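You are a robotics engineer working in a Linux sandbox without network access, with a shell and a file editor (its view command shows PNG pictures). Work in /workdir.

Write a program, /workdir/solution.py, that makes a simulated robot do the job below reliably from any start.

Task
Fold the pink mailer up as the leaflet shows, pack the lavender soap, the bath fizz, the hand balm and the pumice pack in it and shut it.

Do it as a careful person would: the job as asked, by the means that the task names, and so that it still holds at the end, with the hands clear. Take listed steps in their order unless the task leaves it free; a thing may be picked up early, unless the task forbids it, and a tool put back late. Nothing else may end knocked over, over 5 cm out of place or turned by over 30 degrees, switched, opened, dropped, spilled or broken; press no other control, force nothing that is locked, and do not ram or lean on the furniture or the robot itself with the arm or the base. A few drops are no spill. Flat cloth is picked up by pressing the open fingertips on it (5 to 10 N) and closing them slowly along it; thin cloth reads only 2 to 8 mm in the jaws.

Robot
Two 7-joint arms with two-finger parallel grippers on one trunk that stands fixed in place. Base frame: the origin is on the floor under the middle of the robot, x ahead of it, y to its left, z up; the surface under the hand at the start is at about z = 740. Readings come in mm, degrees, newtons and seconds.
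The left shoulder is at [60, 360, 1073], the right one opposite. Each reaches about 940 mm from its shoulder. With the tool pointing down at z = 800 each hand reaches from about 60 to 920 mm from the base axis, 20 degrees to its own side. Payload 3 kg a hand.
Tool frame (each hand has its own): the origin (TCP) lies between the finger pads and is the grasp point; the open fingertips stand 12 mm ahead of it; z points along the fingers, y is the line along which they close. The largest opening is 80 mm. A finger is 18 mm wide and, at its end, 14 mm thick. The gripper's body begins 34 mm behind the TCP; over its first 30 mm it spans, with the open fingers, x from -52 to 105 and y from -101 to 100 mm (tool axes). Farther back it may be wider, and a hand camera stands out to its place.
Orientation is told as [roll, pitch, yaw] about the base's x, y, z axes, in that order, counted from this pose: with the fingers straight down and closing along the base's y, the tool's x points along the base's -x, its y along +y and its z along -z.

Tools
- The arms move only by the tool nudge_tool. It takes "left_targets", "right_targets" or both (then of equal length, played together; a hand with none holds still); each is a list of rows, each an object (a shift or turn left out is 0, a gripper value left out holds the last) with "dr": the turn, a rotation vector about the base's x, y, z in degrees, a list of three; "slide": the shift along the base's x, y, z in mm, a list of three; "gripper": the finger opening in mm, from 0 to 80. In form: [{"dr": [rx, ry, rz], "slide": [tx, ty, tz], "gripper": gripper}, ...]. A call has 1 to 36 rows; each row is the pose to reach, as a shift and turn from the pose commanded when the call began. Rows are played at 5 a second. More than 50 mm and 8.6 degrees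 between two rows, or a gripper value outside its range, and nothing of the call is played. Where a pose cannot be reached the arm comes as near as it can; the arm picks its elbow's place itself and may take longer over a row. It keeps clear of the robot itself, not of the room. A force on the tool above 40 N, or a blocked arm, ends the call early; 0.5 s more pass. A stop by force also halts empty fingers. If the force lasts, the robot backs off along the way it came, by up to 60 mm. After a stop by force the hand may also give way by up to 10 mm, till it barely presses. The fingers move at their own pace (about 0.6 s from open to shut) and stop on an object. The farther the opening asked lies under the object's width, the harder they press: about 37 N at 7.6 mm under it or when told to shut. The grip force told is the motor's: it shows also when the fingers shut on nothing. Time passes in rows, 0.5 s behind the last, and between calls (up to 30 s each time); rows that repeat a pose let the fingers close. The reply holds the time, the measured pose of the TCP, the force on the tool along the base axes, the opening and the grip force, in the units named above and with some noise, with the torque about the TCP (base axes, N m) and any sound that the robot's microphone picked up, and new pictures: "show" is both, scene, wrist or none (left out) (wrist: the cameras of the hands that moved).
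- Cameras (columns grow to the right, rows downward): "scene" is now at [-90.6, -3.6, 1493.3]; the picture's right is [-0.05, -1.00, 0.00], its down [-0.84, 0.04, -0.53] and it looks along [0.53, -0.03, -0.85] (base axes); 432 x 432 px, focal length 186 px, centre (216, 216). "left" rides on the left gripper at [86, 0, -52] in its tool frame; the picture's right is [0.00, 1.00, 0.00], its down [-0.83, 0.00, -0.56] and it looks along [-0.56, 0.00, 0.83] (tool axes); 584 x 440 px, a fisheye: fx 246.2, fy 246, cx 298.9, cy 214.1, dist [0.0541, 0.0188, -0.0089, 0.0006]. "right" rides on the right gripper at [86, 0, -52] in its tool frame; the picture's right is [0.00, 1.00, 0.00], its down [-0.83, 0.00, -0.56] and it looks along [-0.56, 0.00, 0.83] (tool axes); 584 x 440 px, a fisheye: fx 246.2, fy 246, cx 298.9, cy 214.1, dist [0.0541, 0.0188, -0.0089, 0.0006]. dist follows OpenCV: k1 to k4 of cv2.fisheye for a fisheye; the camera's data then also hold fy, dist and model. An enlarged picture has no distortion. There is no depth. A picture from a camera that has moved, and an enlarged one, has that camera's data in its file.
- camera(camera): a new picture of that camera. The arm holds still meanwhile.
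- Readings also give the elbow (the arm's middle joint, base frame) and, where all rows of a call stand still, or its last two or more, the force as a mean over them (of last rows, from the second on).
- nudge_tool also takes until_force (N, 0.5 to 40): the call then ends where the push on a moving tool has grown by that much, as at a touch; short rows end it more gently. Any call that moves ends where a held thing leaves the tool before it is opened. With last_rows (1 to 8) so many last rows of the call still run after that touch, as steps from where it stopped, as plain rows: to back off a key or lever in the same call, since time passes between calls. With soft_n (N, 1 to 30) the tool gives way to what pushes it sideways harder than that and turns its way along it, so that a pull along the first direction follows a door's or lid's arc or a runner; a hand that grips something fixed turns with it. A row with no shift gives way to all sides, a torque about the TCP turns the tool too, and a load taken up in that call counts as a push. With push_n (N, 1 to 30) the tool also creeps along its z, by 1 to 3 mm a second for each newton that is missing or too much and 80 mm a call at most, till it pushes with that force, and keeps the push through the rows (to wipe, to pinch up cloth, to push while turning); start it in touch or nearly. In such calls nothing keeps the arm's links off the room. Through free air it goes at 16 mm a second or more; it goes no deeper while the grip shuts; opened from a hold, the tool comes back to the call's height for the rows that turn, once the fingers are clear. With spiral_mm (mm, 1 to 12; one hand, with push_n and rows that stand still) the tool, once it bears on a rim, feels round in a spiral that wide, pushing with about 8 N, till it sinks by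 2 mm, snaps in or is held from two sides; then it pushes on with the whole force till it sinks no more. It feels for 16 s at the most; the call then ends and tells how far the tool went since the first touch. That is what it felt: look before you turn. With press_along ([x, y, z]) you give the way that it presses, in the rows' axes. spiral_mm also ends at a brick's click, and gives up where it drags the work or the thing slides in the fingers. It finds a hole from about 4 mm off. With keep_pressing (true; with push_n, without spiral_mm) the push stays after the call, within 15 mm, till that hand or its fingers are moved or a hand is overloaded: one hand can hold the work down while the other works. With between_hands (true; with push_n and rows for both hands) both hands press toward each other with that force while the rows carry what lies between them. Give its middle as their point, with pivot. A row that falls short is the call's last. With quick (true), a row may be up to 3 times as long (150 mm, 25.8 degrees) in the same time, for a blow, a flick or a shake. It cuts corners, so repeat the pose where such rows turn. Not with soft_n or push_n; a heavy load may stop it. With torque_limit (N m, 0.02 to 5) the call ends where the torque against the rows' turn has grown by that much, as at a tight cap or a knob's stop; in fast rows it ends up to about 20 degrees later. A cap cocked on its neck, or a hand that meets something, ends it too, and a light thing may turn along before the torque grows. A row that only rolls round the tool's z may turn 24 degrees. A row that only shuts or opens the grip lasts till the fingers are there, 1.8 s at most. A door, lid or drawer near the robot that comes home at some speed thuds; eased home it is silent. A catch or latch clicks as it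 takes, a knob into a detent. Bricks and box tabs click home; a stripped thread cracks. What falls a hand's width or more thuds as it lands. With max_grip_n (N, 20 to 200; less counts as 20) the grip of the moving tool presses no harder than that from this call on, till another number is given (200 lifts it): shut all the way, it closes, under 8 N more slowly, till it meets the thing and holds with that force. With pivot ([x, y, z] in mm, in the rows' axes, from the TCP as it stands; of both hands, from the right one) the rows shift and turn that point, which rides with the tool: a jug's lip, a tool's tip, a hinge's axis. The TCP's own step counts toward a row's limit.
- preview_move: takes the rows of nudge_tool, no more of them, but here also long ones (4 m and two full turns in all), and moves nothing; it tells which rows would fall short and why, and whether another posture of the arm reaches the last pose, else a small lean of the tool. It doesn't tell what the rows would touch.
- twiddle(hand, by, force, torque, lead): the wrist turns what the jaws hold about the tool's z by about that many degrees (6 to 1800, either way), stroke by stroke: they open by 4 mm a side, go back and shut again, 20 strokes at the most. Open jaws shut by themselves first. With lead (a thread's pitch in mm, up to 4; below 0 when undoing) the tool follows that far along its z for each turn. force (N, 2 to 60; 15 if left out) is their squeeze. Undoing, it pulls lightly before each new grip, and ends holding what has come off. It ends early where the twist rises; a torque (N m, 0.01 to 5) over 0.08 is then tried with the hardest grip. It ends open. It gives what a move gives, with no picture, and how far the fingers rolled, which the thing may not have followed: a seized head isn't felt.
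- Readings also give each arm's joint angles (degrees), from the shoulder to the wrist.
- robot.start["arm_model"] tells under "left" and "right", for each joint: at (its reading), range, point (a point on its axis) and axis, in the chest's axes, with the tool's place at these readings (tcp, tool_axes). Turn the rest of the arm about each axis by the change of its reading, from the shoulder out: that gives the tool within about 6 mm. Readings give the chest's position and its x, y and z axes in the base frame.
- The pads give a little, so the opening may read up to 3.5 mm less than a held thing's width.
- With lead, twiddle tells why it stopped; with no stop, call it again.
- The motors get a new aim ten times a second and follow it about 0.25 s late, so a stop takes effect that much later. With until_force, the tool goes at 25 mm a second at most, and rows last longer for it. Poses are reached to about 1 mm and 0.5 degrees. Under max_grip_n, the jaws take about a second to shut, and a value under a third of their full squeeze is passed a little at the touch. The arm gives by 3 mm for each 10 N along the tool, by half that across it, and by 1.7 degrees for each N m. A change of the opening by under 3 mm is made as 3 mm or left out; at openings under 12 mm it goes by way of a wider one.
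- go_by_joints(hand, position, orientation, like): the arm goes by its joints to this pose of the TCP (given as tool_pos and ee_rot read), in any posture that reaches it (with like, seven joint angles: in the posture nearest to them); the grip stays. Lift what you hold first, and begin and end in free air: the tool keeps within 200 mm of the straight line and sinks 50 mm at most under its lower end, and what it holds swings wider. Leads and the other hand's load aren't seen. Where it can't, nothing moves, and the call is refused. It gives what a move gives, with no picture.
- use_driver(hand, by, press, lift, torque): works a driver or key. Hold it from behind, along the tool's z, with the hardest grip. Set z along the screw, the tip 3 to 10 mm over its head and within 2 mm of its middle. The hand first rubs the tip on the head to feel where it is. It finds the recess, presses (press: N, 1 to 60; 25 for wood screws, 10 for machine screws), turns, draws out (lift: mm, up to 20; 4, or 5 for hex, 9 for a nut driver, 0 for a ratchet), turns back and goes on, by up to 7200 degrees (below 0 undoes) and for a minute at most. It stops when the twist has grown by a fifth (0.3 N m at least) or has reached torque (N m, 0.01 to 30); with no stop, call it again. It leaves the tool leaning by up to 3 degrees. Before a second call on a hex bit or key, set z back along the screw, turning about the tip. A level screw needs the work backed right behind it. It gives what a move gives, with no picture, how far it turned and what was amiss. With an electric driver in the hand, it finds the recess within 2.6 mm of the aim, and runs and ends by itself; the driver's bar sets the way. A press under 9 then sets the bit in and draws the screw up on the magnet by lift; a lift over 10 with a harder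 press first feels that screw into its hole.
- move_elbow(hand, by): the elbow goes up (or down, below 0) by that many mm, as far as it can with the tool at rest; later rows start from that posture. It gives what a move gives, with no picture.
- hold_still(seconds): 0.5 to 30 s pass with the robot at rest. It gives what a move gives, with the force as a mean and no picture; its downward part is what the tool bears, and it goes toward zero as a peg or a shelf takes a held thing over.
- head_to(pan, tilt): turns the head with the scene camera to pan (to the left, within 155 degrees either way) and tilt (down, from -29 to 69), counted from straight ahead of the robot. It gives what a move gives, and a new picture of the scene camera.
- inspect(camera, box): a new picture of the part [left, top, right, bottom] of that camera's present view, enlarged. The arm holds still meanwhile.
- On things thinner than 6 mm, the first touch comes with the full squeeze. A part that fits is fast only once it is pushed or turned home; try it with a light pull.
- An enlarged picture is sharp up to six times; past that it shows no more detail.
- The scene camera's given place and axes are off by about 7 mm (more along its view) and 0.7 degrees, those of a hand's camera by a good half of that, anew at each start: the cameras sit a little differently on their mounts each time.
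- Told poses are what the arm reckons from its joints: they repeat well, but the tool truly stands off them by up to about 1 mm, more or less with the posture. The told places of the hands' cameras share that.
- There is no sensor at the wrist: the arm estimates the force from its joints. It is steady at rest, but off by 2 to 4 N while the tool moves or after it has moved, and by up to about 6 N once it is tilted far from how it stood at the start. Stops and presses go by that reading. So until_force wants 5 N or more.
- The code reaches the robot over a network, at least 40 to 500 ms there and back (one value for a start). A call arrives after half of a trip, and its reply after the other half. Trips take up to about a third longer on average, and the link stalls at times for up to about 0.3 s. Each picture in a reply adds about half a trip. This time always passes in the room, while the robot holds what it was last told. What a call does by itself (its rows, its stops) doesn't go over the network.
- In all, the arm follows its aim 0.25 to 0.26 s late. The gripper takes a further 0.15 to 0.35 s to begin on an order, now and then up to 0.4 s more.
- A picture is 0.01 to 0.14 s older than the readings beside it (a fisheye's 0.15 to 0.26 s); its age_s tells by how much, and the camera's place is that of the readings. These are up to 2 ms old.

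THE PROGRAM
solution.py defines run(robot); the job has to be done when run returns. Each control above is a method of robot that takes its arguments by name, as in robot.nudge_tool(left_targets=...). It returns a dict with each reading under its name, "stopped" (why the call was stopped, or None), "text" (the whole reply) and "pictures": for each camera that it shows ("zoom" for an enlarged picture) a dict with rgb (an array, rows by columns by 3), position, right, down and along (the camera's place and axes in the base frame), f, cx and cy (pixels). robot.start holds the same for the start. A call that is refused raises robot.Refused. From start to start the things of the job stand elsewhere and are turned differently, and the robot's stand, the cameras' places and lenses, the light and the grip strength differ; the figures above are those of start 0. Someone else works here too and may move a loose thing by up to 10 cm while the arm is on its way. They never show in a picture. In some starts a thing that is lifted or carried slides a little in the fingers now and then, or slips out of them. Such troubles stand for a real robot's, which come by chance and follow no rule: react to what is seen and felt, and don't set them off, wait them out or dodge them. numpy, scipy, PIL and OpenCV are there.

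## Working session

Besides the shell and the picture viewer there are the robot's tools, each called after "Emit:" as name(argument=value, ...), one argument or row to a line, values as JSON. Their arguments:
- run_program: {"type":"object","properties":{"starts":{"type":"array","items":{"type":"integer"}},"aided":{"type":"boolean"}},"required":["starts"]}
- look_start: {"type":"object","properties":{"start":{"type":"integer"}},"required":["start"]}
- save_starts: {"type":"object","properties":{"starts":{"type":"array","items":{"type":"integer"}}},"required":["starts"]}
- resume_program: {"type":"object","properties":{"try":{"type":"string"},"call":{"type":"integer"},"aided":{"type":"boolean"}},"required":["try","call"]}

Start 0 reads:
time: 0.0
left_tool_pos: [492.3, 221.5, 1080.6]
left_ee_rot: [0.0, 0.0, 0.1]
left_wrist_force: [0.0, 0.0, 0.0]
left_wrist_torque: [0.0, 0.0, 0.0]
left_width: 80.1
left_gripper_force: 0.0
left_joint angles: [7.9, -16.7, 9.3, 135.2, 3.0, 61.3, 15.4]
left_elbow: [45.2, 349.0, 1399.1]
right_tool_pos: [559.9, -245.9, 1049.8]
right_ee_rot: [0.0, 0.0, 0.1]
right_wrist_force: [0.0, 0.0, 0.0]
right_wrist_torque: [0.0, 0.0, 0.0]
right_width: 80.1
right_gripper_force: 0.1
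right_joint angles: [7.6, -4.6, 5.2, 127.3, 0.5, 57.3, 12.4]
right_elbow: [115.0, -344.9, 1395.0]
chest position: [0.1, -0.1, 1073.0]
chest axes: [[1.0, 0.0004, 0.0], [-0.0004, 1.0, 0.0], [0.0, 0.0, 1.0]]
head pan, tilt: [-2.7, 57.8]
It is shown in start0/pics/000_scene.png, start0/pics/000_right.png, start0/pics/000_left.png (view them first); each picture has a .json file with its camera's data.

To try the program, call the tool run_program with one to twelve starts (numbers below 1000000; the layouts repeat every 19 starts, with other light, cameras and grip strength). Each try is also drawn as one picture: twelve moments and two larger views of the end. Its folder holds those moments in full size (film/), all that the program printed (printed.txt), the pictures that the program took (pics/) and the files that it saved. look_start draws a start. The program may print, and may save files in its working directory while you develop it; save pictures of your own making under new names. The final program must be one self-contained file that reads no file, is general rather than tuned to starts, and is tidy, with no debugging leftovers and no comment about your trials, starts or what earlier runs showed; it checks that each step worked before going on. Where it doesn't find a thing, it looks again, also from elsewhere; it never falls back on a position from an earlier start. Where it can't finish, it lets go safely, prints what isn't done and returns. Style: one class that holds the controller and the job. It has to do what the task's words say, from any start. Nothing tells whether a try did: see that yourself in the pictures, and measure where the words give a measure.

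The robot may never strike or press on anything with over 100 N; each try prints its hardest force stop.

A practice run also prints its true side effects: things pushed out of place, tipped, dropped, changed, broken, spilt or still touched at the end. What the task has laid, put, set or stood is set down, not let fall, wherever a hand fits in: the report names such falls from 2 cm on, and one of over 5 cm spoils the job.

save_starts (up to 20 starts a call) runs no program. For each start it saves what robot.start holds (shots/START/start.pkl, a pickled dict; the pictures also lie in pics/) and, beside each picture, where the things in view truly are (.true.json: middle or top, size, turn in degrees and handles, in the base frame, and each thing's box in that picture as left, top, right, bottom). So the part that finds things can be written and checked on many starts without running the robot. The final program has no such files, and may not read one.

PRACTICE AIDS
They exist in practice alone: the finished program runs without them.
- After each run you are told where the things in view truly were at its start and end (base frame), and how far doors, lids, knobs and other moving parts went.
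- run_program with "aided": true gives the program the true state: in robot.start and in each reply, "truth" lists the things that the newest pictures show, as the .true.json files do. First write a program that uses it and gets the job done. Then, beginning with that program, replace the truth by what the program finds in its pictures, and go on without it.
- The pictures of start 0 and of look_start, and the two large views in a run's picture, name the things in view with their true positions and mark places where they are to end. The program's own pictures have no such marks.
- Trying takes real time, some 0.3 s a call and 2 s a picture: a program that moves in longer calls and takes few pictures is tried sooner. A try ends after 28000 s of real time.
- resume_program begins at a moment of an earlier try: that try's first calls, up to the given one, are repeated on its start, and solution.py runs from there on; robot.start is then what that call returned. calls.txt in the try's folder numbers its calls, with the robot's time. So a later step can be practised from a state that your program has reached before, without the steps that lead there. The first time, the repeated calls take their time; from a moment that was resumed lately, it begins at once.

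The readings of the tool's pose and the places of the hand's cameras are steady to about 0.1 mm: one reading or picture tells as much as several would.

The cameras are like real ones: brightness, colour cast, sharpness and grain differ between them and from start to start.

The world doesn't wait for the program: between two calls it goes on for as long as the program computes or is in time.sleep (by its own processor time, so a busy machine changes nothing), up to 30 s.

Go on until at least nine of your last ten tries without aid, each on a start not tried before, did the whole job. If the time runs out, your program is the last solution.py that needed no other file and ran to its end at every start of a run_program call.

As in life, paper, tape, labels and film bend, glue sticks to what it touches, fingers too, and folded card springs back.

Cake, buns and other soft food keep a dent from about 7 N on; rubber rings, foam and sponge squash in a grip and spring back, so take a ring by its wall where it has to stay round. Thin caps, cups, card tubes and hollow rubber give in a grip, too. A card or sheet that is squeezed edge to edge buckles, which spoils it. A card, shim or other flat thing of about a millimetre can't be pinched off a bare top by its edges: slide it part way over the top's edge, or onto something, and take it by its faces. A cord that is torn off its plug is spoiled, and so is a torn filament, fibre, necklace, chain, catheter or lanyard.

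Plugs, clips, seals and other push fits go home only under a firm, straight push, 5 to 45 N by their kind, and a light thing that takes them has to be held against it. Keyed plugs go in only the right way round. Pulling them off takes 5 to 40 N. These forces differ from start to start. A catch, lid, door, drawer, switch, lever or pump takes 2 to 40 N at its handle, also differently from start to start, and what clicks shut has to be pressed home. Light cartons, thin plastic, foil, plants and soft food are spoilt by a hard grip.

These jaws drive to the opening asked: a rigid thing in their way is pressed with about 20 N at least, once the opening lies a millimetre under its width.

```bash
cd /workdir; ls -laR . | head -50; cat start0/pics/*.json; nproc; free -g; python3 -c "import cv2, scipy, numpy; print(cv2.__version__, scipy.__version__, numpy.__version__)"
```

```text
.:
total 16
drwxr-xr-x  4 agent agent 4096 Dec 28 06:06 .
drwxr-xr-x 22 root  root  4096 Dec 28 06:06 ..
drwxr-xr-x  2 agent agent 4096 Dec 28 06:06 pics
drwxr-xr-x  3 agent agent 4096 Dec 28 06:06 start0

./pics:
total 8
drwxr-xr-x 2 agent agent 4096 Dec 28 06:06 .
drwxr-xr-x 4 agent agent 4096 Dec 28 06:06 ..

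./start0:
total 12
drwxr-xr-x 3 agent agent 4096 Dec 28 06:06 .
drwxr-xr-x 4 agent agent 4096 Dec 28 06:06 ..
drwxr-xr-x 2 agent agent 4096 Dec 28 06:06 pics

./start0/pics:
total 932
drwxr-xr-x 2 agent agent   4096 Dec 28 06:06 .
drwxr-xr-x 3 agent agent   4096 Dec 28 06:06 ..
-rw-r--r-- 1 agent agent    269 Jan  1  1970 000_left.json
-rw-r--r-- 1 agent agent 315947 Jan  1  1970 000_left.png
-rw-r--r-- 1 agent agent    270 Jan  1  1970 000_right.json
-rw-r--r-- 1 agent agent 302936 Jan  1  1970 000_right.png
-rw-r--r-- 1 agent agent    192 Jan  1  1970 000_scene.json
-rw-r--r-- 1 agent agent 307758 Jan  1  1970 000_scene.png
{"position": [406.6, 222.1, 1132.0], "right": [-0.0007, 1.0, -0.0008], "down": [0.8267, 0.001, 0.5627], "along": [0.5627, -0.0003, -0.8267], "f": 246.2, "cx": 298.9, "cy": 214.1, "fy": 246.0, "dist": [0.0541, 0.0188, -0.0089, 0.0006], "model": "fisheye", "age_s": 0.22}{"position": [473.4, -245.2, 1101.1], "right": [-0.0019, 1.0, -0.001], "down": [0.8267, 0.0021, 0.5627], "along": [0.5627, 0.0002, -0.8267], "f": 246.2, "cx": 298.9, "cy": 214.1, "fy": 246.0, "dist": [0.0541, 0.0188, -0.0089, 0.0006], "model": "fisheye", "age_s": 0.189}{"position": [-90.6, -3.6, 1493.3], "right": [-0.0472, -0.9989, 0.0], "down": [-0.845, 0.04, -0.5332], "along": [0.5326, -0.0252, -0.846], "f": 186.4, "cx": 216.0, "cy": 216.0, "age_s": 0.048}2
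               total        used        free      shared  buff/cache   available
Mem:               3           0           3           0           0           3
Swap:              0           0           0
4.12.0 1.16.1 2.3.5
```

View /workdir/start0/pics/000_scene.png

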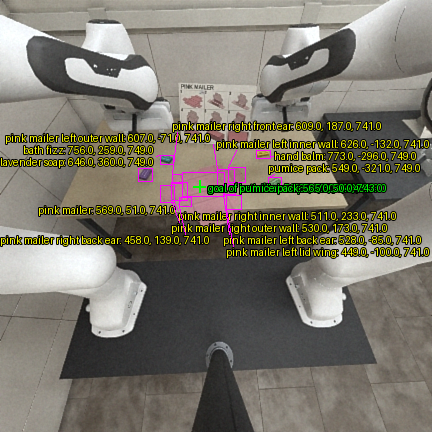

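View /workdir/start0/pics/000_right.png

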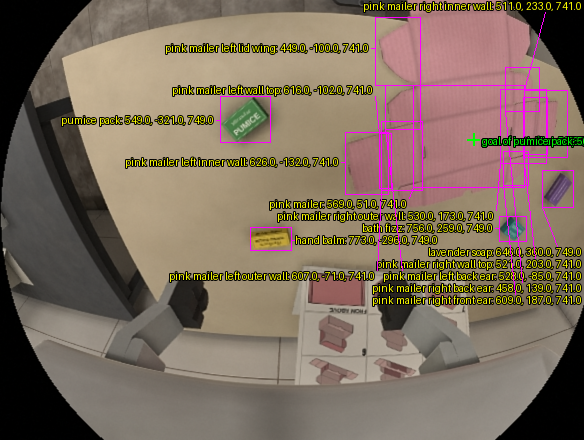

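View /workdir/start0/pics/000_left.png

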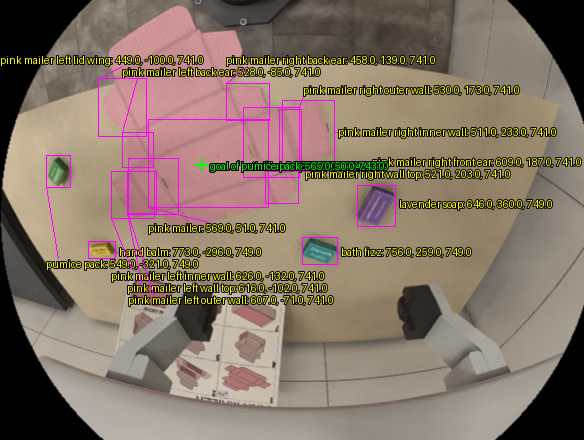

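Emit:
save_starts(
  starts=[0,1,2,3,4,5,6,7,8,9,10,11,12,13,14,15,16,17,18],
)

```text
shots/0: start.pkl, pics/000_scene.true.json, pics/000_right.true.json, pics/000_left.true.json
shots/1: start.pkl, pics/000_scene.true.json, pics/000_right.true.json, pics/000_left.true.json
shots/2: start.pkl, pics/000_scene.true.json, pics/000_right.true.json, pics/000_left.true.json
shots/3: start.pkl, pics/000_scene.true.json, pics/000_right.true.json, pics/000_left.true.json
shots/4: start.pkl, pics/000_scene.true.json, pics/000_right.true.json, pics/000_left.true.json
shots/5: start.pkl, pics/000_scene.true.json, pics/000_right.true.json, pics/000_left.true.json
shots/6: start.pkl, pics/000_scene.true.json, pics/000_right.true.json, pics/000_left.true.json
shots/7: start.pkl, pics/000_scene.true.json, pics/000_right.true.json, pics/000_left.true.json
shots/8: start.pkl, pics/000_scene.true.json, pics/000_right.true.json, pics/000_left.true.json
shots/9: start.pkl, pics/000_scene.true.json, pics/000_right.true.json, pics/000_left.true.json
shots/10: start.pkl, pics/000_scene.true.json, pics/000_right.true.json, pics/000_left.true.json
shots/11: start.pkl, pics/000_scene.true.json, pics/000_right.true.json, pics/000_left.true.json
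shots/12: start.pkl, pics/000_scene.true.json, pics/000_right.true.json, pics/000_left.true.json
shots/13: start.pkl, pics/000_scene.true.json, pics/000_right.true.json, pics/000_left.true.json
shots/14: start.pkl, pics/000_scene.true.json, pics/000_right.true.json, pics/000_left.true.json
shots/15: start.pkl, pics/000_scene.true.json, pics/000_right.true.json, pics/000_left.true.json
shots/16: start.pkl, pics/000_scene.true.json, pics/000_right.true.json, pics/000_left.true.json
shots/17: start.pkl, pics/000_scene.true.json, pics/000_right.true.json, pics/000_left.true.json
shots/18: start.pkl, pics/000_scene.true.json, pics/000_right.true.json, pics/000_left.true.json
```

Emit:
look_start(
  start=1,
)

```text
time: 0.0
left_tool_pos: [512.8, 297.5, 1008.0]
left_ee_rot: [0.0, 0.0, 0.0]
left_wrist_force: [0.0, 0.0, 0.0]
left_wrist_torque: [0.0, 0.0, 0.0]
left_width: 80.1
left_gripper_force: 0.1
left_joint angles: [4.0, -10.8, 3.8, 140.8, 0.9, 50.0, 7.2]
left_elbow: [81.2, 353.0, 1399.0]
right_tool_pos: [558.7, -134.0, 1076.8]
right_ee_rot: [0.0, 0.0, 0.0]
right_wrist_force: [0.0, 0.0, 0.0]
right_wrist_torque: [0.0, 0.0, 0.0]
right_width: 80.1
right_gripper_force: 0.0
right_joint angles: [16.4, -0.3, 7.9, 118.0, 0.0, 62.3, 24.3]
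right_elbow: [133.9, -325.9, 1388.9]
chest position: [0.1, 0.3, 1073.1]
chest axes: [[1.0, 0.0, 0.0], [0.0, 1.0, 0.0], [0.0, 0.0, 1.0]]
head pan, tilt: [2.9, 48.9]
pictures: runs/002_start1/pics/000_scene.png, runs/002_start1/pics/000_right.png, runs/002_start1/pics/000_left.png
```

```bash
cd /workdir; ls shots/0 shots/0/pics; python3 -c "
import json,pickle
d=pickle.load(open('shots/0/start.pkl','rb'))
for k,v in d.items():
    if k=='pictures':
        for c,p in v.items(): print(c,{a:(b if a!='rgb' else b.shape) for a,b in p.items()})
    else: print(k,':',v)
"; cat shots/0/pics/000_scene.true.json; echo;  cat shots/0/pics/000_left.true.json
```

```text
shots/0:
pics
start.pkl

shots/0/pics:
000_left.json
000_left.png
000_left.true.json
000_right.json
000_right.png
000_right.true.json
000_scene.json
000_scene.png
000_scene.true.json
stopped : None
text : time: 0.0
left_tool_pos: [492.3, 221.5, 1080.6]
left_ee_rot: [0.0, 0.0, 0.1]
left_wrist_force: [0.0, 0.0, 0.0]
left_wrist_torque: [0.0, 0.0, 0.0]
left_width: 80.1
left_gripper_force: 0.0
left_joint angles: [7.9, -16.7, 9.3, 135.2, 3.0, 61.3, 15.4]
left_elbow: [45.2, 349.0, 1399.1]
right_tool_pos: [559.9, -245.9, 1049.8]
right_ee_rot: [0.0, 0.0, 0.1]
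right_wrist_force: [0.0, 0.0, 0.0]
right_wrist_torque: [0.0, 0.0, 0.0]
right_width: 80.1
right_gripper_force: 0.1
right_joint angles: [7.6, -4.6, 5.2, 127.3, 0.5, 57.3, 12.4]
right_elbow: [115.0, -344.9, 1395.0]
chest position: [0.1, -0.1, 1073.0]
chest axes: [[1.0, 0.0004, 0.0], [-0.0004, 1.0, 0.0], [0.0, 0.0, 1.0]]
head pan, tilt: [-2.7, 57.8]
time : 0.0
left_tool_pos : [492.3, 221.5, 1080.6]
left_ee_rot : [0.0, 0.0, 0.1]
left_wrist_force : [0.0, 0.0, 0.0]
left_wrist_torque : [0.0, 0.0, 0.0]
left_width : 80.1
left_gripper_force : 0.0
left_joint angles : [7.9, -16.7, 9.3, 135.2, 3.0, 61.3, 15.4]
left_elbow : [45.2, 349.0, 1399.1]
right_tool_pos : [559.9, -245.9, 1049.8]
right_ee_rot : [0.0, 0.0, 0.1]
right_wrist_force : [0.0, 0.0, 0.0]
right_wrist_torque : [0.0, 0.0, 0.0]
right_width : 80.1
right_gripper_force : 0.1
right_joint angles : [7.6, -4.6, 5.2, 127.3, 0.5, 57.3, 12.4]
right_elbow : [115.0, -344.9, 1395.0]
chest position : [0.1, -0.1, 1073.0]
chest axes : [[1.0, 0.0004, 0.0], [-0.0004, 1.0, 0.0], [0.0, 0.0, 1.0]]
head pan, tilt : [-2.7, 57.8]
scene {'position': array([ -90.6,   -3.6, 1493.3]), 'right': array([-0.0472, -0.9989,  0.    ]), 'down': array([-0.845 ,  0.04  , -0.5332]), 'along': array([ 0.5326, -0.0252, -0.846 ]), 'f': 186.4, 'cx': 216.0, 'cy': 216.0, 'age_s': 0.048, 'rgb': (432, 432, 3)}
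right {'position': array([ 473.4, -245.2, 1101.1]), 'right': array([-0.0019,  1.    , -0.001 ]), 'down': array([0.8267, 0.0021, 0.5627]), 'along': array([ 5.627e-01,  2.000e-04, -8.267e-01]), 'f': 246.2, 'cx': 298.9, 'cy': 214.1, 'fy': 246.0, 'dist': array([ 0.0541,  0.0188, -0.0089,  0.0006]), 'model': 'fisheye', 'age_s': 0.189, 'rgb': (440, 584, 3)}
left {'position': array([ 406.6,  222.1, 1132. ]), 'right': array([-7.e-04,  1.e+00, -8.e-04]), 'down': array([0.8267, 0.001 , 0.5627]), 'along': array([ 5.627e-01, -3.000e-04, -8.267e-01]), 'f': 246.2, 'cx': 298.9, 'cy': 214.1, 'fy': 246.0, 'dist': array([ 0.0541,  0.0188, -0.0089,  0.0006]), 'model': 'fisheye', 'age_s': 0.22, 'rgb': (440, 584, 3)}
arm_model : {'left': {'at': [7.88, -16.68, 9.33, 135.15, 3.05, 61.33, 15.39], 'range': [[-164.0, 164.0], [-99.0, 99.0], [-164.0, 164.0], [6.0, 174.0], [-164.0, 164.0], [-33.0, 179.0], [-209.0, 119.0]], 'point': [[60.0, 360.0, 0.0], [60.0, 360.0, 0.0], [-29.9, 372.4, 302.7], [45.6, 348.5, 326.1], [407.4, 244.5, 214.3], [407.4, 244.5, 214.3], [492.3, 221.2, 107.3]], 'axis': [[0.0, 0.0, -1.0], [0.1371, 0.9906, 0.0], [0.2844, -0.0394, -0.9579], [0.2891, 0.9562, 0.0465], [-0.8462, 0.2325, 0.4794], [0.2649, 0.9643, -0.0001], [-0.0003, 0.0002, 1.0]], 'slides': [False, False, False, False, False, False, False], 'tcp': [492.3, 221.2, 7.3], 'tool_axes': [[-1.0, -0.0006, -0.0003], [-0.0006, 1.0, -0.0002], [0.0003, -0.0002, -1.0]]}, 'right': {'at': [7.61, -4.63, 5.15, 127.28, 0.47, 57.31, 12.4], 'range': [[-164.0, 164.0], [-99.0, 99.0], [-164.0, 164.0], [6.0, 174.0], [-164.0, 164.0], [-33.0, 179.0], [-209.0, 119.0]], 'point': [[60.0, -360.0, 0.0], [60.0, -360.0, 0.0], [34.7, -363.4, 315.0], [114.9, -345.2, 321.6], [473.8, -265.0, 183.8], [473.8, -265.0, 183.8], [559.8, -246.0, 76.8]], 'axis':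 [[0.0, 0.0, 1.0], [-0.1325, 0.9912, 0.0], [-0.0801, -0.0107, 0.9967], [-0.2206, 0.9753, -0.0073], [0.8219, 0.1819, -0.5397], [-0.2163, 0.9763, -0.0004], [0.0004, -0.0003, -1.0]], 'slides': [False, False, False, False, False, False, False], 'tcp': [559.8, -246.0, -23.2], 'tool_axes': [[-1.0, -0.0016, -0.0004], [-0.0016, 1.0, -0.0003], [0.0004, -0.0003, -1.0]]}}
{"time_s": 0.0, "things": [{"name": "pink mailer", "centre": [569.0, 51.0, 741.0], "size": [196.0, 103.0, 3.0], "yaw": 107.0, "tilt": 0, "foot_top_z": [740.0, 743.0], "box": [182, 172, 224, 196]}, {"name": "lavender soap", "centre": [646.0, 360.0, 749.0], "size": [70.0, 44.0, 18.0], "yaw": -19.0, "tilt": 0, "foot_top_z": [740.0, 758.0], "box": [138, 168, 152, 181]}, {"name": "pink mailer inside", "top": [565.0, 50.0, 743.0], "size": [152.0, 76.0], "yaw": 107.0}, {"name": "bath fizz", "centre": [756.0, 259.0, 749.0], "size": [62.0, 40.0, 18.0], "yaw": -115.0, "tilt": 0, "foot_top_z": [740.0, 758.0], "box": [160, 155, 173, 164]}, {"name": "hand balm", "centre": [773.0, -296.0, 749.0], "size": [72.0, 30.0, 18.0], "yaw": -80.0, "tilt": 0, "foot_top_z": [740.0, 758.0], "box": [256, 150, 270, 158]}, {"name": "pumice pack", "centre": [549.0, -321.0, 749.0], "size": [60.0, 36.0, 18.0], "yaw": 126.0, "tilt": 0, "foot_top_z": [740.0, 758.0], "box": [268, 177, 281, 189]}, {"name": "pink mailer left inner wall", "centre": [626.0, -132.0, 741.0], "handles": [[632.0, -152.0, 741.0]], "moves": "turns", "axis": [-0.95, -0.3, 0.0], "pivot": [617.0, -105.0, 741.0], "now": -0.0, "shut_open": [90.0, 0.0], "box": [228, 167, 245, 182]}, {"name": "pink mailer right inner wall", "centre": [511.0, 233.0, 741.0], "handles": [[505.0, 253.0, 741.0]], "moves": "turns", "axis": [0.95, 0.3, 0.0], "pivot": [520.0, 207.0, 741.0], "now": 0.0, "shut_open":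 [90.0, 0.0], "box": [160, 185, 174, 202]}, {"name": "pink mailer right wall top", "centre": [521.0, 203.0, 741.0], "moves": "turns", "axis": [0.95, 0.3, 0.0], "pivot": [522.0, 200.0, 741.0], "now": -0.0, "shut_open": [90.0, 0.0]}, {"name": "pink mailer right outer wall", "centre": [530.0, 173.0, 741.0], "moves": "turns", "axis": [0.95, 0.3, 0.0], "pivot": [539.0, 145.0, 741.0], "now": -0.0, "shut_open": [90.0, 0.0], "box": [171, 182, 187, 200]}, {"name": "pink mailer left wall top", "centre": [616.0, -102.0, 741.0], "moves": "turns", "axis": [-0.95, -0.3, 0.0], "pivot": [615.0, -98.0, 741.0], "now": -0.0, "shut_open": [90.0, 0.0]}, {"name": "pink mailer left back ear", "centre": [528.0, -85.0, 741.0], "handles": [[537.0, -100.0, 741.0]], "moves": "turns", "axis": [-0.95, -0.3, 0.0], "pivot": [519.0, -64.0, 741.0], "now": 0.0, "shut_open": [90.0, 0.0], "box": [223, 184, 235, 194]}, {"name": "pink mailer right back ear", "centre": [458.0, 139.0, 741.0], "handles": [[457.0, 157.0, 741.0]], "moves": "turns", "axis": [0.95, 0.3, 0.0], "pivot": [463.0, 117.0, 741.0], "now": 0.0, "shut_open": [90.0, 0.0], "box": [179, 197, 191, 206]}, {"name": "pink mailer left outer wall", "centre": [607.0, -71.0, 741.0], "moves": "turns", "axis": [-0.95, -0.3, 0.0], "pivot": [598.0, -43.0, 741.0], "now": -0.0, "shut_open": [90.0, 0.0], "box": [217, 169, 234, 186]}, {"name": "pink mailer left lid wing", "centre": [449.0, -100.0, 741.0], "handles": [[445.0, -122.0, 741.0]], "moves": "turns", "axis": [-0.95, -0.3, 0.0], "pivot": [444.0, -79.0, 741.0], "now": 0.0, "shut_open": [90.0, 0.0], "box": [226, 195, 241, 209]}, {"name": "pink mailer right front ear", "centre": [609.0, 187.0, 741.0], "handles": [[600.0, 202.0, 741.0]], "moves": "turns", "axis": [0.95, 0.3, 0.0], "pivot": [618.0, 166.0, 741.0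], "now": -0.0, "shut_open": [90.0, 0.0], "box": [172, 174, 182, 183]}]}
{"time_s": 0.0, "things": [{"name": "pink mailer", "centre": [569.0, 51.0, 741.0], "size": [196.0, 103.0, 3.0], "yaw": 107.0, "tilt": 0, "foot_top_z": [740.0, 743.0], "box": [148, 119, 268, 207]}, {"name": "lavender soap", "centre": [646.0, 360.0, 749.0], "size": [70.0, 44.0, 18.0], "yaw": -19.0, "tilt": 0, "foot_top_z": [740.0, 758.0], "box": [357, 185, 395, 226]}, {"name": "pink mailer inside", "top": [565.0, 50.0, 743.0], "size": [152.0, 76.0], "yaw": 107.0}, {"name": "bath fizz", "centre": [756.0, 259.0, 749.0], "size": [62.0, 40.0, 18.0], "yaw": -115.0, "tilt": 0, "foot_top_z": [740.0, 758.0], "box": [302, 237, 337, 264]}, {"name": "hand balm", "centre": [773.0, -296.0, 749.0], "size": [72.0, 30.0, 18.0], "yaw": -80.0, "tilt": 0, "foot_top_z": [740.0, 758.0], "box": [88, 241, 115, 258]}, {"name": "pumice pack", "centre": [549.0, -321.0, 749.0], "size": [60.0, 36.0, 18.0], "yaw": 126.0, "tilt": 0, "foot_top_z": [740.0, 758.0], "box": [46, 155, 70, 187]}, {"name": "pink mailer left inner wall", "centre": [626.0, -132.0, 741.0], "handles": [[632.0, -152.0, 741.0]], "moves": "turns", "axis": [-0.95, -0.3, 0.0], "pivot": [617.0, -105.0, 741.0], "now": -0.0, "shut_open": [90.0, 0.0], "box": [111, 171, 154, 218]}, {"name": "pink mailer right inner wall", "centre": [511.0, 233.0, 741.0], "handles": [[505.0, 253.0, 741.0]], "moves": "turns", "axis": [0.95, 0.3, 0.0], "pivot": [520.0, 207.0, 741.0], "now": 0.0, "shut_open": [90.0, 0.0], "box": [282, 100, 334, 165]}, {"name": "pink mailer right wall top", "centre": [521.0, 203.0, 741.0], "moves": "turns", "axis": [0.95, 0.3, 0.0], "pivot": [522.0, 200.0, 741.0], "now": -0.0, "shut_open": [90.0, 0.0], "box": [279, 109, 301, 166]}, {"name": "pink mailer right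 outer wall", "centre": [530.0, 173.0, 741.0], "moves": "turns", "axis": [0.95, 0.3, 0.0], "pivot": [539.0, 145.0, 741.0], "now": -0.0, "shut_open": [90.0, 0.0], "box": [243, 107, 299, 177]}, {"name": "pink mailer left wall top", "centre": [616.0, -102.0, 741.0], "moves": "turns", "axis": [-0.95, -0.3, 0.0], "pivot": [615.0, -98.0, 741.0], "now": -0.0, "shut_open": [90.0, 0.0], "box": [127, 171, 156, 213]}, {"name": "pink mailer left back ear", "centre": [528.0, -85.0, 741.0], "handles": [[537.0, -100.0, 741.0]], "moves": "turns", "axis": [-0.95, -0.3, 0.0], "pivot": [519.0, -64.0, 741.0], "now": 0.0, "shut_open": [90.0, 0.0], "box": [122, 132, 153, 167]}, {"name": "pink mailer right back ear", "centre": [458.0, 139.0, 741.0], "handles": [[457.0, 157.0, 741.0]], "moves": "turns", "axis": [0.95, 0.3, 0.0], "pivot": [463.0, 117.0, 741.0], "now": 0.0, "shut_open": [90.0, 0.0], "box": [226, 83, 269, 120]}, {"name": "pink mailer left outer wall", "centre": [607.0, -71.0, 741.0], "moves": "turns", "axis": [-0.95, -0.3, 0.0], "pivot": [598.0, -43.0, 741.0], "now": -0.0, "shut_open": [90.0, 0.0], "box": [128, 158, 178, 214]}, {"name": "pink mailer left lid wing", "centre": [449.0, -100.0, 741.0], "handles": [[445.0, -122.0, 741.0]], "moves": "turns", "axis": [-0.95, -0.3, 0.0], "pivot": [444.0, -79.0, 741.0], "now": 0.0, "shut_open": [90.0, 0.0], "box": [98, 78, 146, 136]}, {"name": "pink mailer right front ear", "centre": [609.0, 187.0, 741.0], "handles": [[600.0, 202.0, 741.0]], "moves": "turns", "axis": [0.95, 0.3, 0.0], "pivot": [618.0, 166.0, 741.0], "now": -0.0, "shut_open": [90.0, 0.0], "box": [265, 171, 298, 203]}]}
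```

View /workdir/runs/002_start1/pics/000_scene.png

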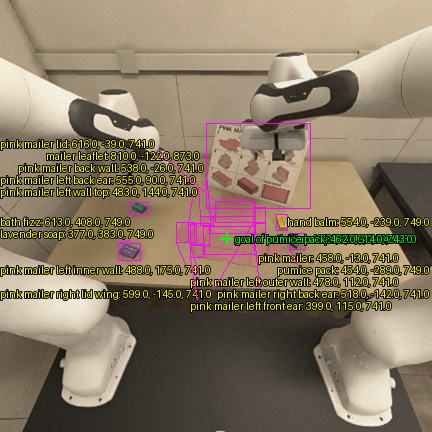

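```bash
cd /workdir; cat > survey.py <<'E'
import json,pickle,numpy as np,cv2
ims=[]
for s in range(19):
    T={}
    for c in ['scene','left','right']:
        for t in json.load(open(f'shots/{s}/pics/000_{c}.true.json'))['things']: T[t['name']]=t
    d=pickle.load(open(f'shots/{s}/start.pkl','rb'))
    print(s,len(T),'chest',d['chest position'],d['head pan, tilt'])
    for n,t in T.items():
        if 'size' in t: print('   ',n,t.get('centre',t.get('top')),t['size'],t['yaw'],t.get('tilt'))
    if 'pink mailer lid' in T: print('    lid',T['pink mailer lid'])
    ims.append(d['pictures']['scene']['rgb'][:,:,::-1])
ims.append(ims[0]*0)
for k in range(2):
    pass
g=np.vstack([np.hstack([cv2.resize(i[60:330,60:372],None,fx=1.25,fy=1.25) for i in ims[r*4:r*4+4]]) for r in range(5)])
cv2.imwrite('pics/survey.png',g)
E
python3 survey.py
```

```text
0 16 chest [0.1, -0.1, 1073.0] [-2.7, 57.8]
    pink mailer [569.0, 51.0, 741.0] [196.0, 103.0, 3.0] 107.0 0
    lavender soap [646.0, 360.0, 749.0] [70.0, 44.0, 18.0] -19.0 0
    pink mailer inside [565.0, 50.0, 743.0] [152.0, 76.0] 107.0 None
    bath fizz [756.0, 259.0, 749.0] [62.0, 40.0, 18.0] -115.0 0
    hand balm [773.0, -296.0, 749.0] [72.0, 30.0, 18.0] -80.0 0
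    pumice pack [549.0, -321.0, 749.0] [60.0, 36.0, 18.0] 126.0 0
1 16 chest [0.1, 0.3, 1073.1] [2.9, 48.9]
    pink mailer [458.0, -13.0, 741.0] [196.0, 103.0, 3.0] -99.0 0
    lavender soap [377.0, 383.0, 749.0] [70.0, 44.0, 18.0] 70.0 0
    pink mailer inside [462.0, -14.0, 743.0] [152.0, 76.0] -99.0 None
    bath fizz [613.0, 408.0, 749.0] [62.0, 40.0, 18.0] -116.0 0
    hand balm [554.0, -239.0, 749.0] [72.0, 30.0, 18.0] 6.0 0
    pumice pack [454.0, -289.0, 749.0] [60.0, 36.0, 18.0] 140.0 0
    mailer leaflet [810.0, -122.0, 873.0] [420.0, 193.0, 265.0] -110.0 0
    lid {'name': 'pink mailer lid', 'centre': [616.0, -39.0, 741.0], 'moves': 'turns', 'axis': [-0.16, -0.99, 0.0], 'pivot': [566.0, -31.0, 741.0], 'now': -0.0, 'shut_open': [90.0, 0.0], 'box': [299, 120, 413, 192]}
2 16 chest [-0.0, 0.1, 1073.0] [-3.8, 41.0]
    pink mailer [485.0, 48.0, 741.0] [196.0, 103.0, 3.0] 122.0 0
    lavender soap [521.0, 231.0, 749.0] [70.0, 44.0, 18.0] 129.0 0
    pink mailer inside [482.0, 46.0, 743.0] [152.0, 76.0] 122.0 None
    bath fizz [457.0, 378.0, 749.0] [62.0, 40.0, 18.0] 69.0 0
    hand balm [441.0, -362.0, 749.0] [72.0, 30.0, 18.0] -98.0 0
    pumice pack [623.0, -234.0, 749.0] [60.0, 36.0, 18.0] -143.0 0
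3 16 chest [0.1, 0.1, 1073.0] [-10.2, 39.3]
    pink mailer [475.0, -19.0, 741.0] [196.0, 103.0, 3.0] -60.0 0
    lavender soap [646.0, 329.0, 749.0] [70.0, 44.0, 18.0] 72.0 0
    pink mailer inside [479.0, -17.0, 743.0] [152.0, 76.0] -60.0 None
    bath fizz [508.0, 276.0, 749.0] [62.0, 40.0, 18.0] 3.0 0
    hand balm [452.0, -504.0, 749.0] [72.0, 30.0, 18.0] 120.0 0
    pumice pack [798.0, -175.0, 749.0] [60.0, 36.0, 18.0] -60.0 0
4 16 chest [0.2, 0.1, 1072.9] [-3.8, 54.8]
    pink mailer [485.0, 14.0, 741.0] [196.0, 103.0, 3.0] -156.0 0
    lavender soap [299.0, 138.0, 749.0] [70.0, 44.0, 18.0] -132.0 0
    pink mailer inside [487.0, 11.0, 743.0] [152.0, 76.0] -156.0 None
    bath fizz [472.0, 236.0, 749.0] [62.0, 40.0, 18.0] 18.0 0
    hand balm [330.0, -294.0, 749.0] [72.0, 30.0, 18.0] 99.0 0
    pumice pack [457.0, -311.0, 749.0] [60.0, 36.0, 18.0] -98.0 0
    lid {'name': 'pink mailer lid', 'centre': [549.0, -132.0, 741.0], 'moves': 'turns', 'axis': [-0.92, -0.4, 0.0], 'pivot': [529.0, -86.0, 741.0], 'now': -0.0, 'shut_open': [90.0, 0.0], 'box': [306, 65, 411, 205]}
5 16 chest [-0.1, -0.0, 1072.9] [1.0, 57.6]
    pink mailer [631.0, 36.0, 741.0] [196.0, 103.0, 3.0] 66.0 0
    lavender soap [552.0, 272.0, 749.0] [70.0, 44.0, 18.0] -159.0 0
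    pink mailer inside [627.0, 38.0, 743.0] [152.0, 76.0] 66.0 None
    bath fizz [444.0, 354.0, 749.0] [62.0, 40.0, 18.0] -60.0 0
    hand balm [511.0, -295.0, 749.0] [72.0, 30.0, 18.0] 135.0 0
    pumice pack [424.0, -102.0, 749.0] [60.0, 36.0, 18.0] 116.0 0
    lid {'name': 'pink mailer lid', 'centre': [486.0, 102.0, 741.0], 'moves': 'turns', 'axis': [0.41, 0.91, 0.0], 'pivot': [531.0, 81.0, 741.0], 'now': -0.0, 'shut_open': [90.0, 0.0], 'box': [413, 76, 523, 187]}
6 16 chest [0.1, -0.1, 1073.2] [-2.0, 53.8]
    pink mailer [506.0, 132.0, 741.0] [196.0, 103.0, 3.0] 100.0 0
    lavender soap [559.0, 363.0, 749.0] [70.0, 44.0, 18.0] -62.0 0
    pink mailer inside [502.0, 131.0, 743.0] [152.0, 76.0] 100.0 None
    bath fizz [647.0, 332.0, 749.0] [62.0, 40.0, 18.0] -91.0 0
    hand balm [467.0, -217.0, 749.0] [72.0, 30.0, 18.0] -176.0 0
    pumice pack [583.0, -283.0, 749.0] [60.0, 36.0, 18.0] 5.0 0
7 16 chest [-0.1, 0.0, 1073.1] [6.9, 53.8]
    pink mailer [641.0, 56.0, 741.0] [196.0, 103.0, 3.0] 116.0 0
    lavender soap [417.0, 389.0, 749.0] [70.0, 44.0, 18.0] 127.0 0
    pink mailer inside [637.0, 54.0, 743.0] [152.0, 76.0] 116.0 None
    bath fizz [515.0, 353.0, 749.0] [62.0, 40.0, 18.0] -28.0 0
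    hand balm [515.0, -260.0, 749.0] [72.0, 30.0, 18.0] 18.0 0
    pumice pack [787.0, -199.0, 749.0] [60.0, 36.0, 18.0] -26.0 0
    lid {'name': 'pink mailer lid', 'centre': [497.0, -14.0, 741.0], 'moves': 'turns', 'axis': [-0.44, 0.9, 0.0], 'pivot': [542.0, 8.0, 741.0], 'now': -0.0, 'shut_open': [90.0, 0.0], 'box': [336, 43, 487, 186]}
8 16 chest [-0.0, -0.0, 1073.1] [-0.1, 47.6]
    pink mailer [509.0, 28.0, 741.0] [196.0, 103.0, 3.0] -34.0 0
    lavender soap [390.0, 298.0, 749.0] [70.0, 44.0, 18.0] -178.0 0
    pink mailer inside [512.0, 32.0, 743.0] [152.0, 76.0] -34.0 None
    bath fizz [521.0, 315.0, 749.0] [62.0, 40.0, 18.0] -41.0 0
    hand balm [631.0, -325.0, 749.0] [72.0, 30.0, 18.0] 176.0 0
    pumice pack [399.0, -323.0, 749.0] [60.0, 36.0, 18.0] 9.0 0
    lid {'name': 'pink mailer lid', 'centre': [598.0, 161.0, 741.0], 'moves': 'turns', 'axis': [0.83, -0.56, 0.0], 'pivot': [570.0, 119.0, 741.0], 'now': -0.0, 'shut_open': [90.0, 0.0], 'box': [476, 88, 562, 199]}
9 16 chest [-0.0, -0.1, 1073.0] [8.5, 49.4]
    pink mailer [453.0, 72.0, 741.0] [196.0, 103.0, 3.0] -116.0 0
    lavender soap [398.0, 348.0, 749.0] [70.0, 44.0, 18.0] 56.0 0
    pink mailer inside [456.0, 71.0, 743.0] [152.0, 76.0] -116.0 None
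    bath fizz [505.0, 395.0, 749.0] [62.0, 40.0, 18.0] 9.0 0
    hand balm [417.0, -242.0, 749.0] [72.0, 30.0, 18.0] -168.0 0
    pumice pack [494.0, -249.0, 749.0] [60.0, 36.0, 18.0] 83.0 0
    lid {'name': 'pink mailer lid', 'centre': [596.0, 4.0, 741.0], 'moves': 'turns', 'axis': [-0.43, -0.9, 0.0], 'pivot': [551.0, 25.0, 741.0], 'now': -0.0, 'shut_open': [90.0, 0.0], 'box': [312, 100, 433, 200]}
10 16 chest [-0.1, -0.0, 1073.2] [-3.9, 61.6]
    pink mailer [343.0, -81.0, 741.0] [196.0, 103.0, 3.0] -103.0 0
    lavender soap [294.0, 126.0, 749.0] [70.0, 44.0, 18.0] 62.0 0
    pink mailer inside [347.0, -82.0, 743.0] [152.0, 76.0] -103.0 None
    bath fizz [459.0, 368.0, 749.0] [62.0, 40.0, 18.0] 99.0 0
    hand balm [460.0, -460.0, 749.0] [72.0, 30.0, 18.0] -175.0 0
    pumice pack [515.0, -324.0, 749.0] [60.0, 36.0, 18.0] 74.0 0
    mailer leaflet [768.0, -75.0, 873.0] [420.0, 193.0, 265.0] -103.0 0
11 16 chest [0.3, -0.0, 1073.1] [-3.2, 54.2]
    pink mailer [482.0, -4.0, 741.0] [196.0, 103.0, 3.0] -88.0 0
    lavender soap [384.0, 219.0, 749.0] [70.0, 44.0, 18.0] 143.0 0
    pink mailer inside [486.0, -4.0, 743.0] [152.0, 76.0] -88.0 None
    bath fizz [403.0, 371.0, 749.0] [62.0, 40.0, 18.0] -88.0 0
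    hand balm [430.0, -338.0, 749.0] [72.0, 30.0, 18.0] -157.0 0
    pumice pack [571.0, -418.0, 749.0] [60.0, 36.0, 18.0] -167.0 0
12 16 chest [0.1, -0.0, 1072.9] [0.4, 58.9]
    pink mailer [493.0, -82.0, 741.0] [196.0, 103.0, 3.0] 107.0 0
    lavender soap [500.0, 249.0, 749.0] [70.0, 44.0, 18.0] -88.0 0
    pink mailer inside [489.0, -83.0, 743.0] [152.0, 76.0] 107.0 None
    bath fizz [478.0, 389.0, 749.0] [62.0, 40.0, 18.0] -168.0 0
    hand balm [440.0, -358.0, 749.0] [72.0, 30.0, 18.0] -151.0 0
    pumice pack [497.0, -429.0, 749.0] [60.0, 36.0, 18.0] -175.0 0
13 16 chest [0.1, 0.1, 1073.1] [5.4, 49.4]
    pink mailer [586.0, 15.0, 741.0] [196.0, 103.0, 3.0] -122.0 0
    lavender soap [518.0, 279.0, 749.0] [70.0, 44.0, 18.0] -26.0 0
    pink mailer inside [589.0, 13.0, 743.0] [152.0, 76.0] -122.0 None
    bath fizz [675.0, 409.0, 749.0] [62.0, 40.0, 18.0] 59.0 0
    hand balm [583.0, -277.0, 749.0] [72.0, 30.0, 18.0] 21.0 0
    pumice pack [576.0, -360.0, 749.0] [60.0, 36.0, 18.0] 49.0 0
    lid {'name': 'pink mailer lid', 'centre': [720.0, -70.0, 741.0], 'moves': 'turns', 'axis': [-0.54, -0.84, 0.0], 'pivot': [678.0, -44.0, 741.0], 'now': -0.0, 'shut_open': [90.0, 0.0], 'box': [292, 219, 399, 290]}
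14 16 chest [0.0, 0.0, 1073.1] [-2.7, 58.9]
    pink mailer [576.0, -143.0, 741.0] [196.0, 103.0, 3.0] 59.0 0
    lavender soap [444.0, 363.0, 749.0] [70.0, 44.0, 18.0] -24.0 0
    pink mailer inside [573.0, -141.0, 743.0] [152.0, 76.0] 59.0 None
    bath fizz [522.0, 152.0, 749.0] [62.0, 40.0, 18.0] 16.0 0
    hand balm [381.0, -276.0, 749.0] [72.0, 30.0, 18.0] -27.0 0
    pumice pack [515.0, -481.0, 749.0] [60.0, 36.0, 18.0] 13.0 0
    lid {'name': 'pink mailer lid', 'centre': [440.0, -60.0, 741.0], 'moves': 'turns', 'axis': [0.52, 0.85, 0.0], 'pivot': [483.0, -86.0, 741.0], 'now': -0.0, 'shut_open': [90.0, 0.0], 'box': [408, 44, 527, 181]}
15 16 chest [0.1, -0.0, 1073.1] [-0.1, 49.7]
    pink mailer [414.0, 93.0, 741.0] [196.0, 103.0, 3.0] 154.0 0
    lavender soap [679.0, 302.0, 749.0] [70.0, 44.0, 18.0] 72.0 0
    pink mailer inside [412.0, 90.0, 743.0] [152.0, 76.0] 154.0 None
    bath fizz [484.0, 263.0, 749.0] [62.0, 40.0, 18.0] 141.0 0
    hand balm [589.0, -96.0, 749.0] [72.0, 30.0, 18.0] 44.0 0
    pumice pack [569.0, -265.0, 749.0] [60.0, 36.0, 18.0] 128.0 0
    lid {'name': 'pink mailer lid', 'centre': [344.0, -50.0, 741.0], 'moves': 'turns', 'axis': [-0.9, 0.44, 0.0], 'pivot': [366.0, -5.0, 741.0], 'now': -0.0, 'shut_open': [90.0, 0.0], 'box': [298, -88, 482, 72]}
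16 16 chest [0.0, 0.1, 1073.2] [-3.8, 60.3]
    pink mailer [491.0, -85.0, 741.0] [196.0, 103.0, 3.0] -154.0 0
    lavender soap [367.0, 335.0, 749.0] [70.0, 44.0, 18.0] -147.0 0
    pink mailer inside [493.0, -89.0, 743.0] [152.0, 76.0] -154.0 None
    bath fizz [636.0, 137.0, 749.0] [62.0, 40.0, 18.0] -174.0 0
    hand balm [341.0, -428.0, 749.0] [72.0, 30.0, 18.0] 168.0 0
    pumice pack [483.0, -463.0, 749.0] [60.0, 36.0, 18.0] -64.0 0
    lid {'name': 'pink mailer lid', 'centre': [560.0, -229.0, 741.0], 'moves': 'turns', 'axis': [-0.9, -0.43, 0.0], 'pivot': [538.0, -184.0, 741.0], 'now': -0.0, 'shut_open': [90.0, 0.0], 'box': [336, 53, 426, 179]}
17 16 chest [0.1, -0.0, 1073.0] [0.5, 45.7]
    pink mailer [539.0, 59.0, 741.0] [196.0, 103.0, 3.0] -73.0 0
    lavender soap [577.0, 303.0, 749.0] [70.0, 44.0, 18.0] -66.0 0
    pink mailer inside [543.0, 61.0, 743.0] [152.0, 76.0] -73.0 None
    bath fizz [675.0, 341.0, 749.0] [62.0, 40.0, 18.0] -29.0 0
    hand balm [400.0, -323.0, 749.0] [72.0, 30.0, 18.0] 164.0 0
    pumice pack [597.0, -352.0, 749.0] [60.0, 36.0, 18.0] -80.0 0
18 16 chest [-0.2, -0.0, 1073.0] [12.0, 50.3]
    pink mailer [392.0, 54.0, 741.0] [196.0, 103.0, 3.0] -88.0 0
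    lavender soap [319.0, 347.0, 749.0] [70.0, 44.0, 18.0] 176.0 0
    pink mailer inside [396.0, 55.0, 743.0] [152.0, 76.0] -88.0 None
    bath fizz [529.0, 337.0, 749.0] [62.0, 40.0, 18.0] -158.0 0
    hand balm [563.0, -224.0, 749.0] [72.0, 30.0, 18.0] -36.0 0
    pumice pack [533.0, -314.0, 749.0] [60.0, 36.0, 18.0] 79.0 0
    mailer leaflet [796.0, 32.0, 873.0] [420.0, 193.0, 265.0] -76.0 0
    lid {'name': 'pink mailer lid', 'centre': [551.0, 61.0, 741.0], 'moves': 'turns', 'axis': [0.04, -1.0, 0.0], 'pivot': [501.0, 59.0, 741.0], 'now': -0.0, 'shut_open': [90.0, 0.0], 'box': [369, 13, 508, 113]}
```

View /workdir/pics/survey.png

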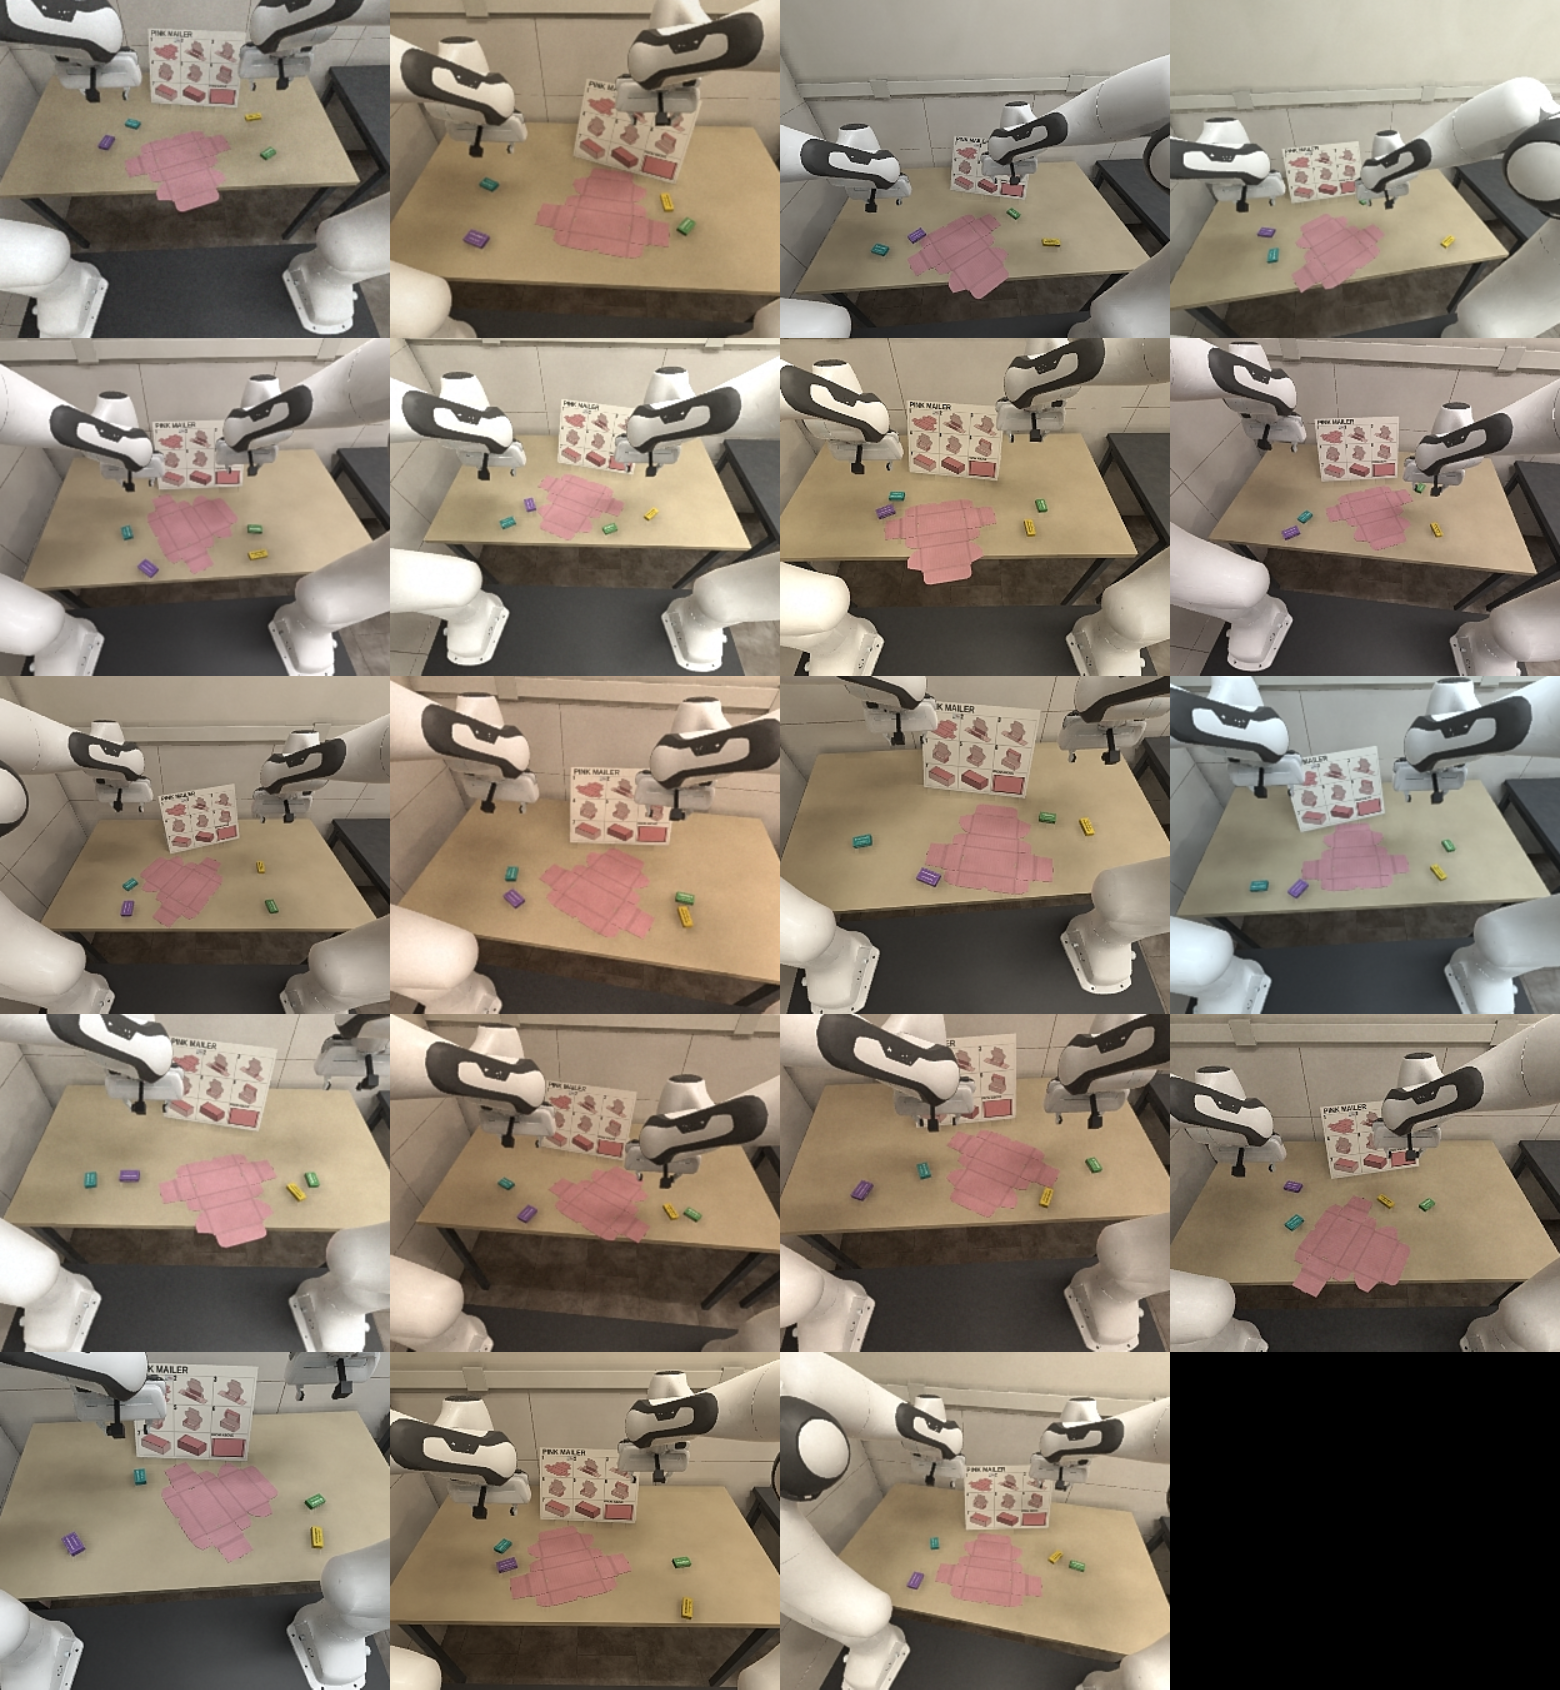

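```bash
cd /workdir; cat > solution.py <<'E'
import numpy as np, cv2, json
def run(robot):
    print(robot.start.keys())
    for t in robot.start.get('truth',[]): print(t)
    r=robot.inspect(camera='scene', box=[170,75,260,165])
    print(r['text'])
    print({k:v for k,v in r['pictures']['zoom'].items() if k!='rgb'}, r['pictures']['zoom']['rgb'].shape)
    r=robot.inspect(camera='scene', box=[180,85,220,125])
    r=robot.inspect(camera='scene', box=[215,85,255,125])
    r=robot.inspect(camera='scene', box=[180,110,220,150])
    r=robot.inspect(camera='scene', box=[215,110,255,150])
    r=robot.inspect(camera='scene', box=[150,150,250,250])
    r=robot.inspect(camera='left', box=[80,0,350,240])
    print({k:v for k,v in r['pictures']['zoom'].items() if k!='rgb'}, r['pictures']['zoom']['rgb'].shape)
    rows=[{'dr':[0,-30*k/10,0],'slide':[100*k/10,-180*k/10,-80*k/10]} for k in range(1,11)]
    r=robot.nudge_tool(left_targets=rows, show='both')
    print(r['text'])
    print(r.keys())
    print(r.get('truth'))
    for b in ([150,100,450,400],[180,120,320,260],[280,120,420,260],[180,220,320,360],[280,220,420,360]):
        r=robot.inspect(camera='left', box=b)
E
```

```text
(no output)
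```

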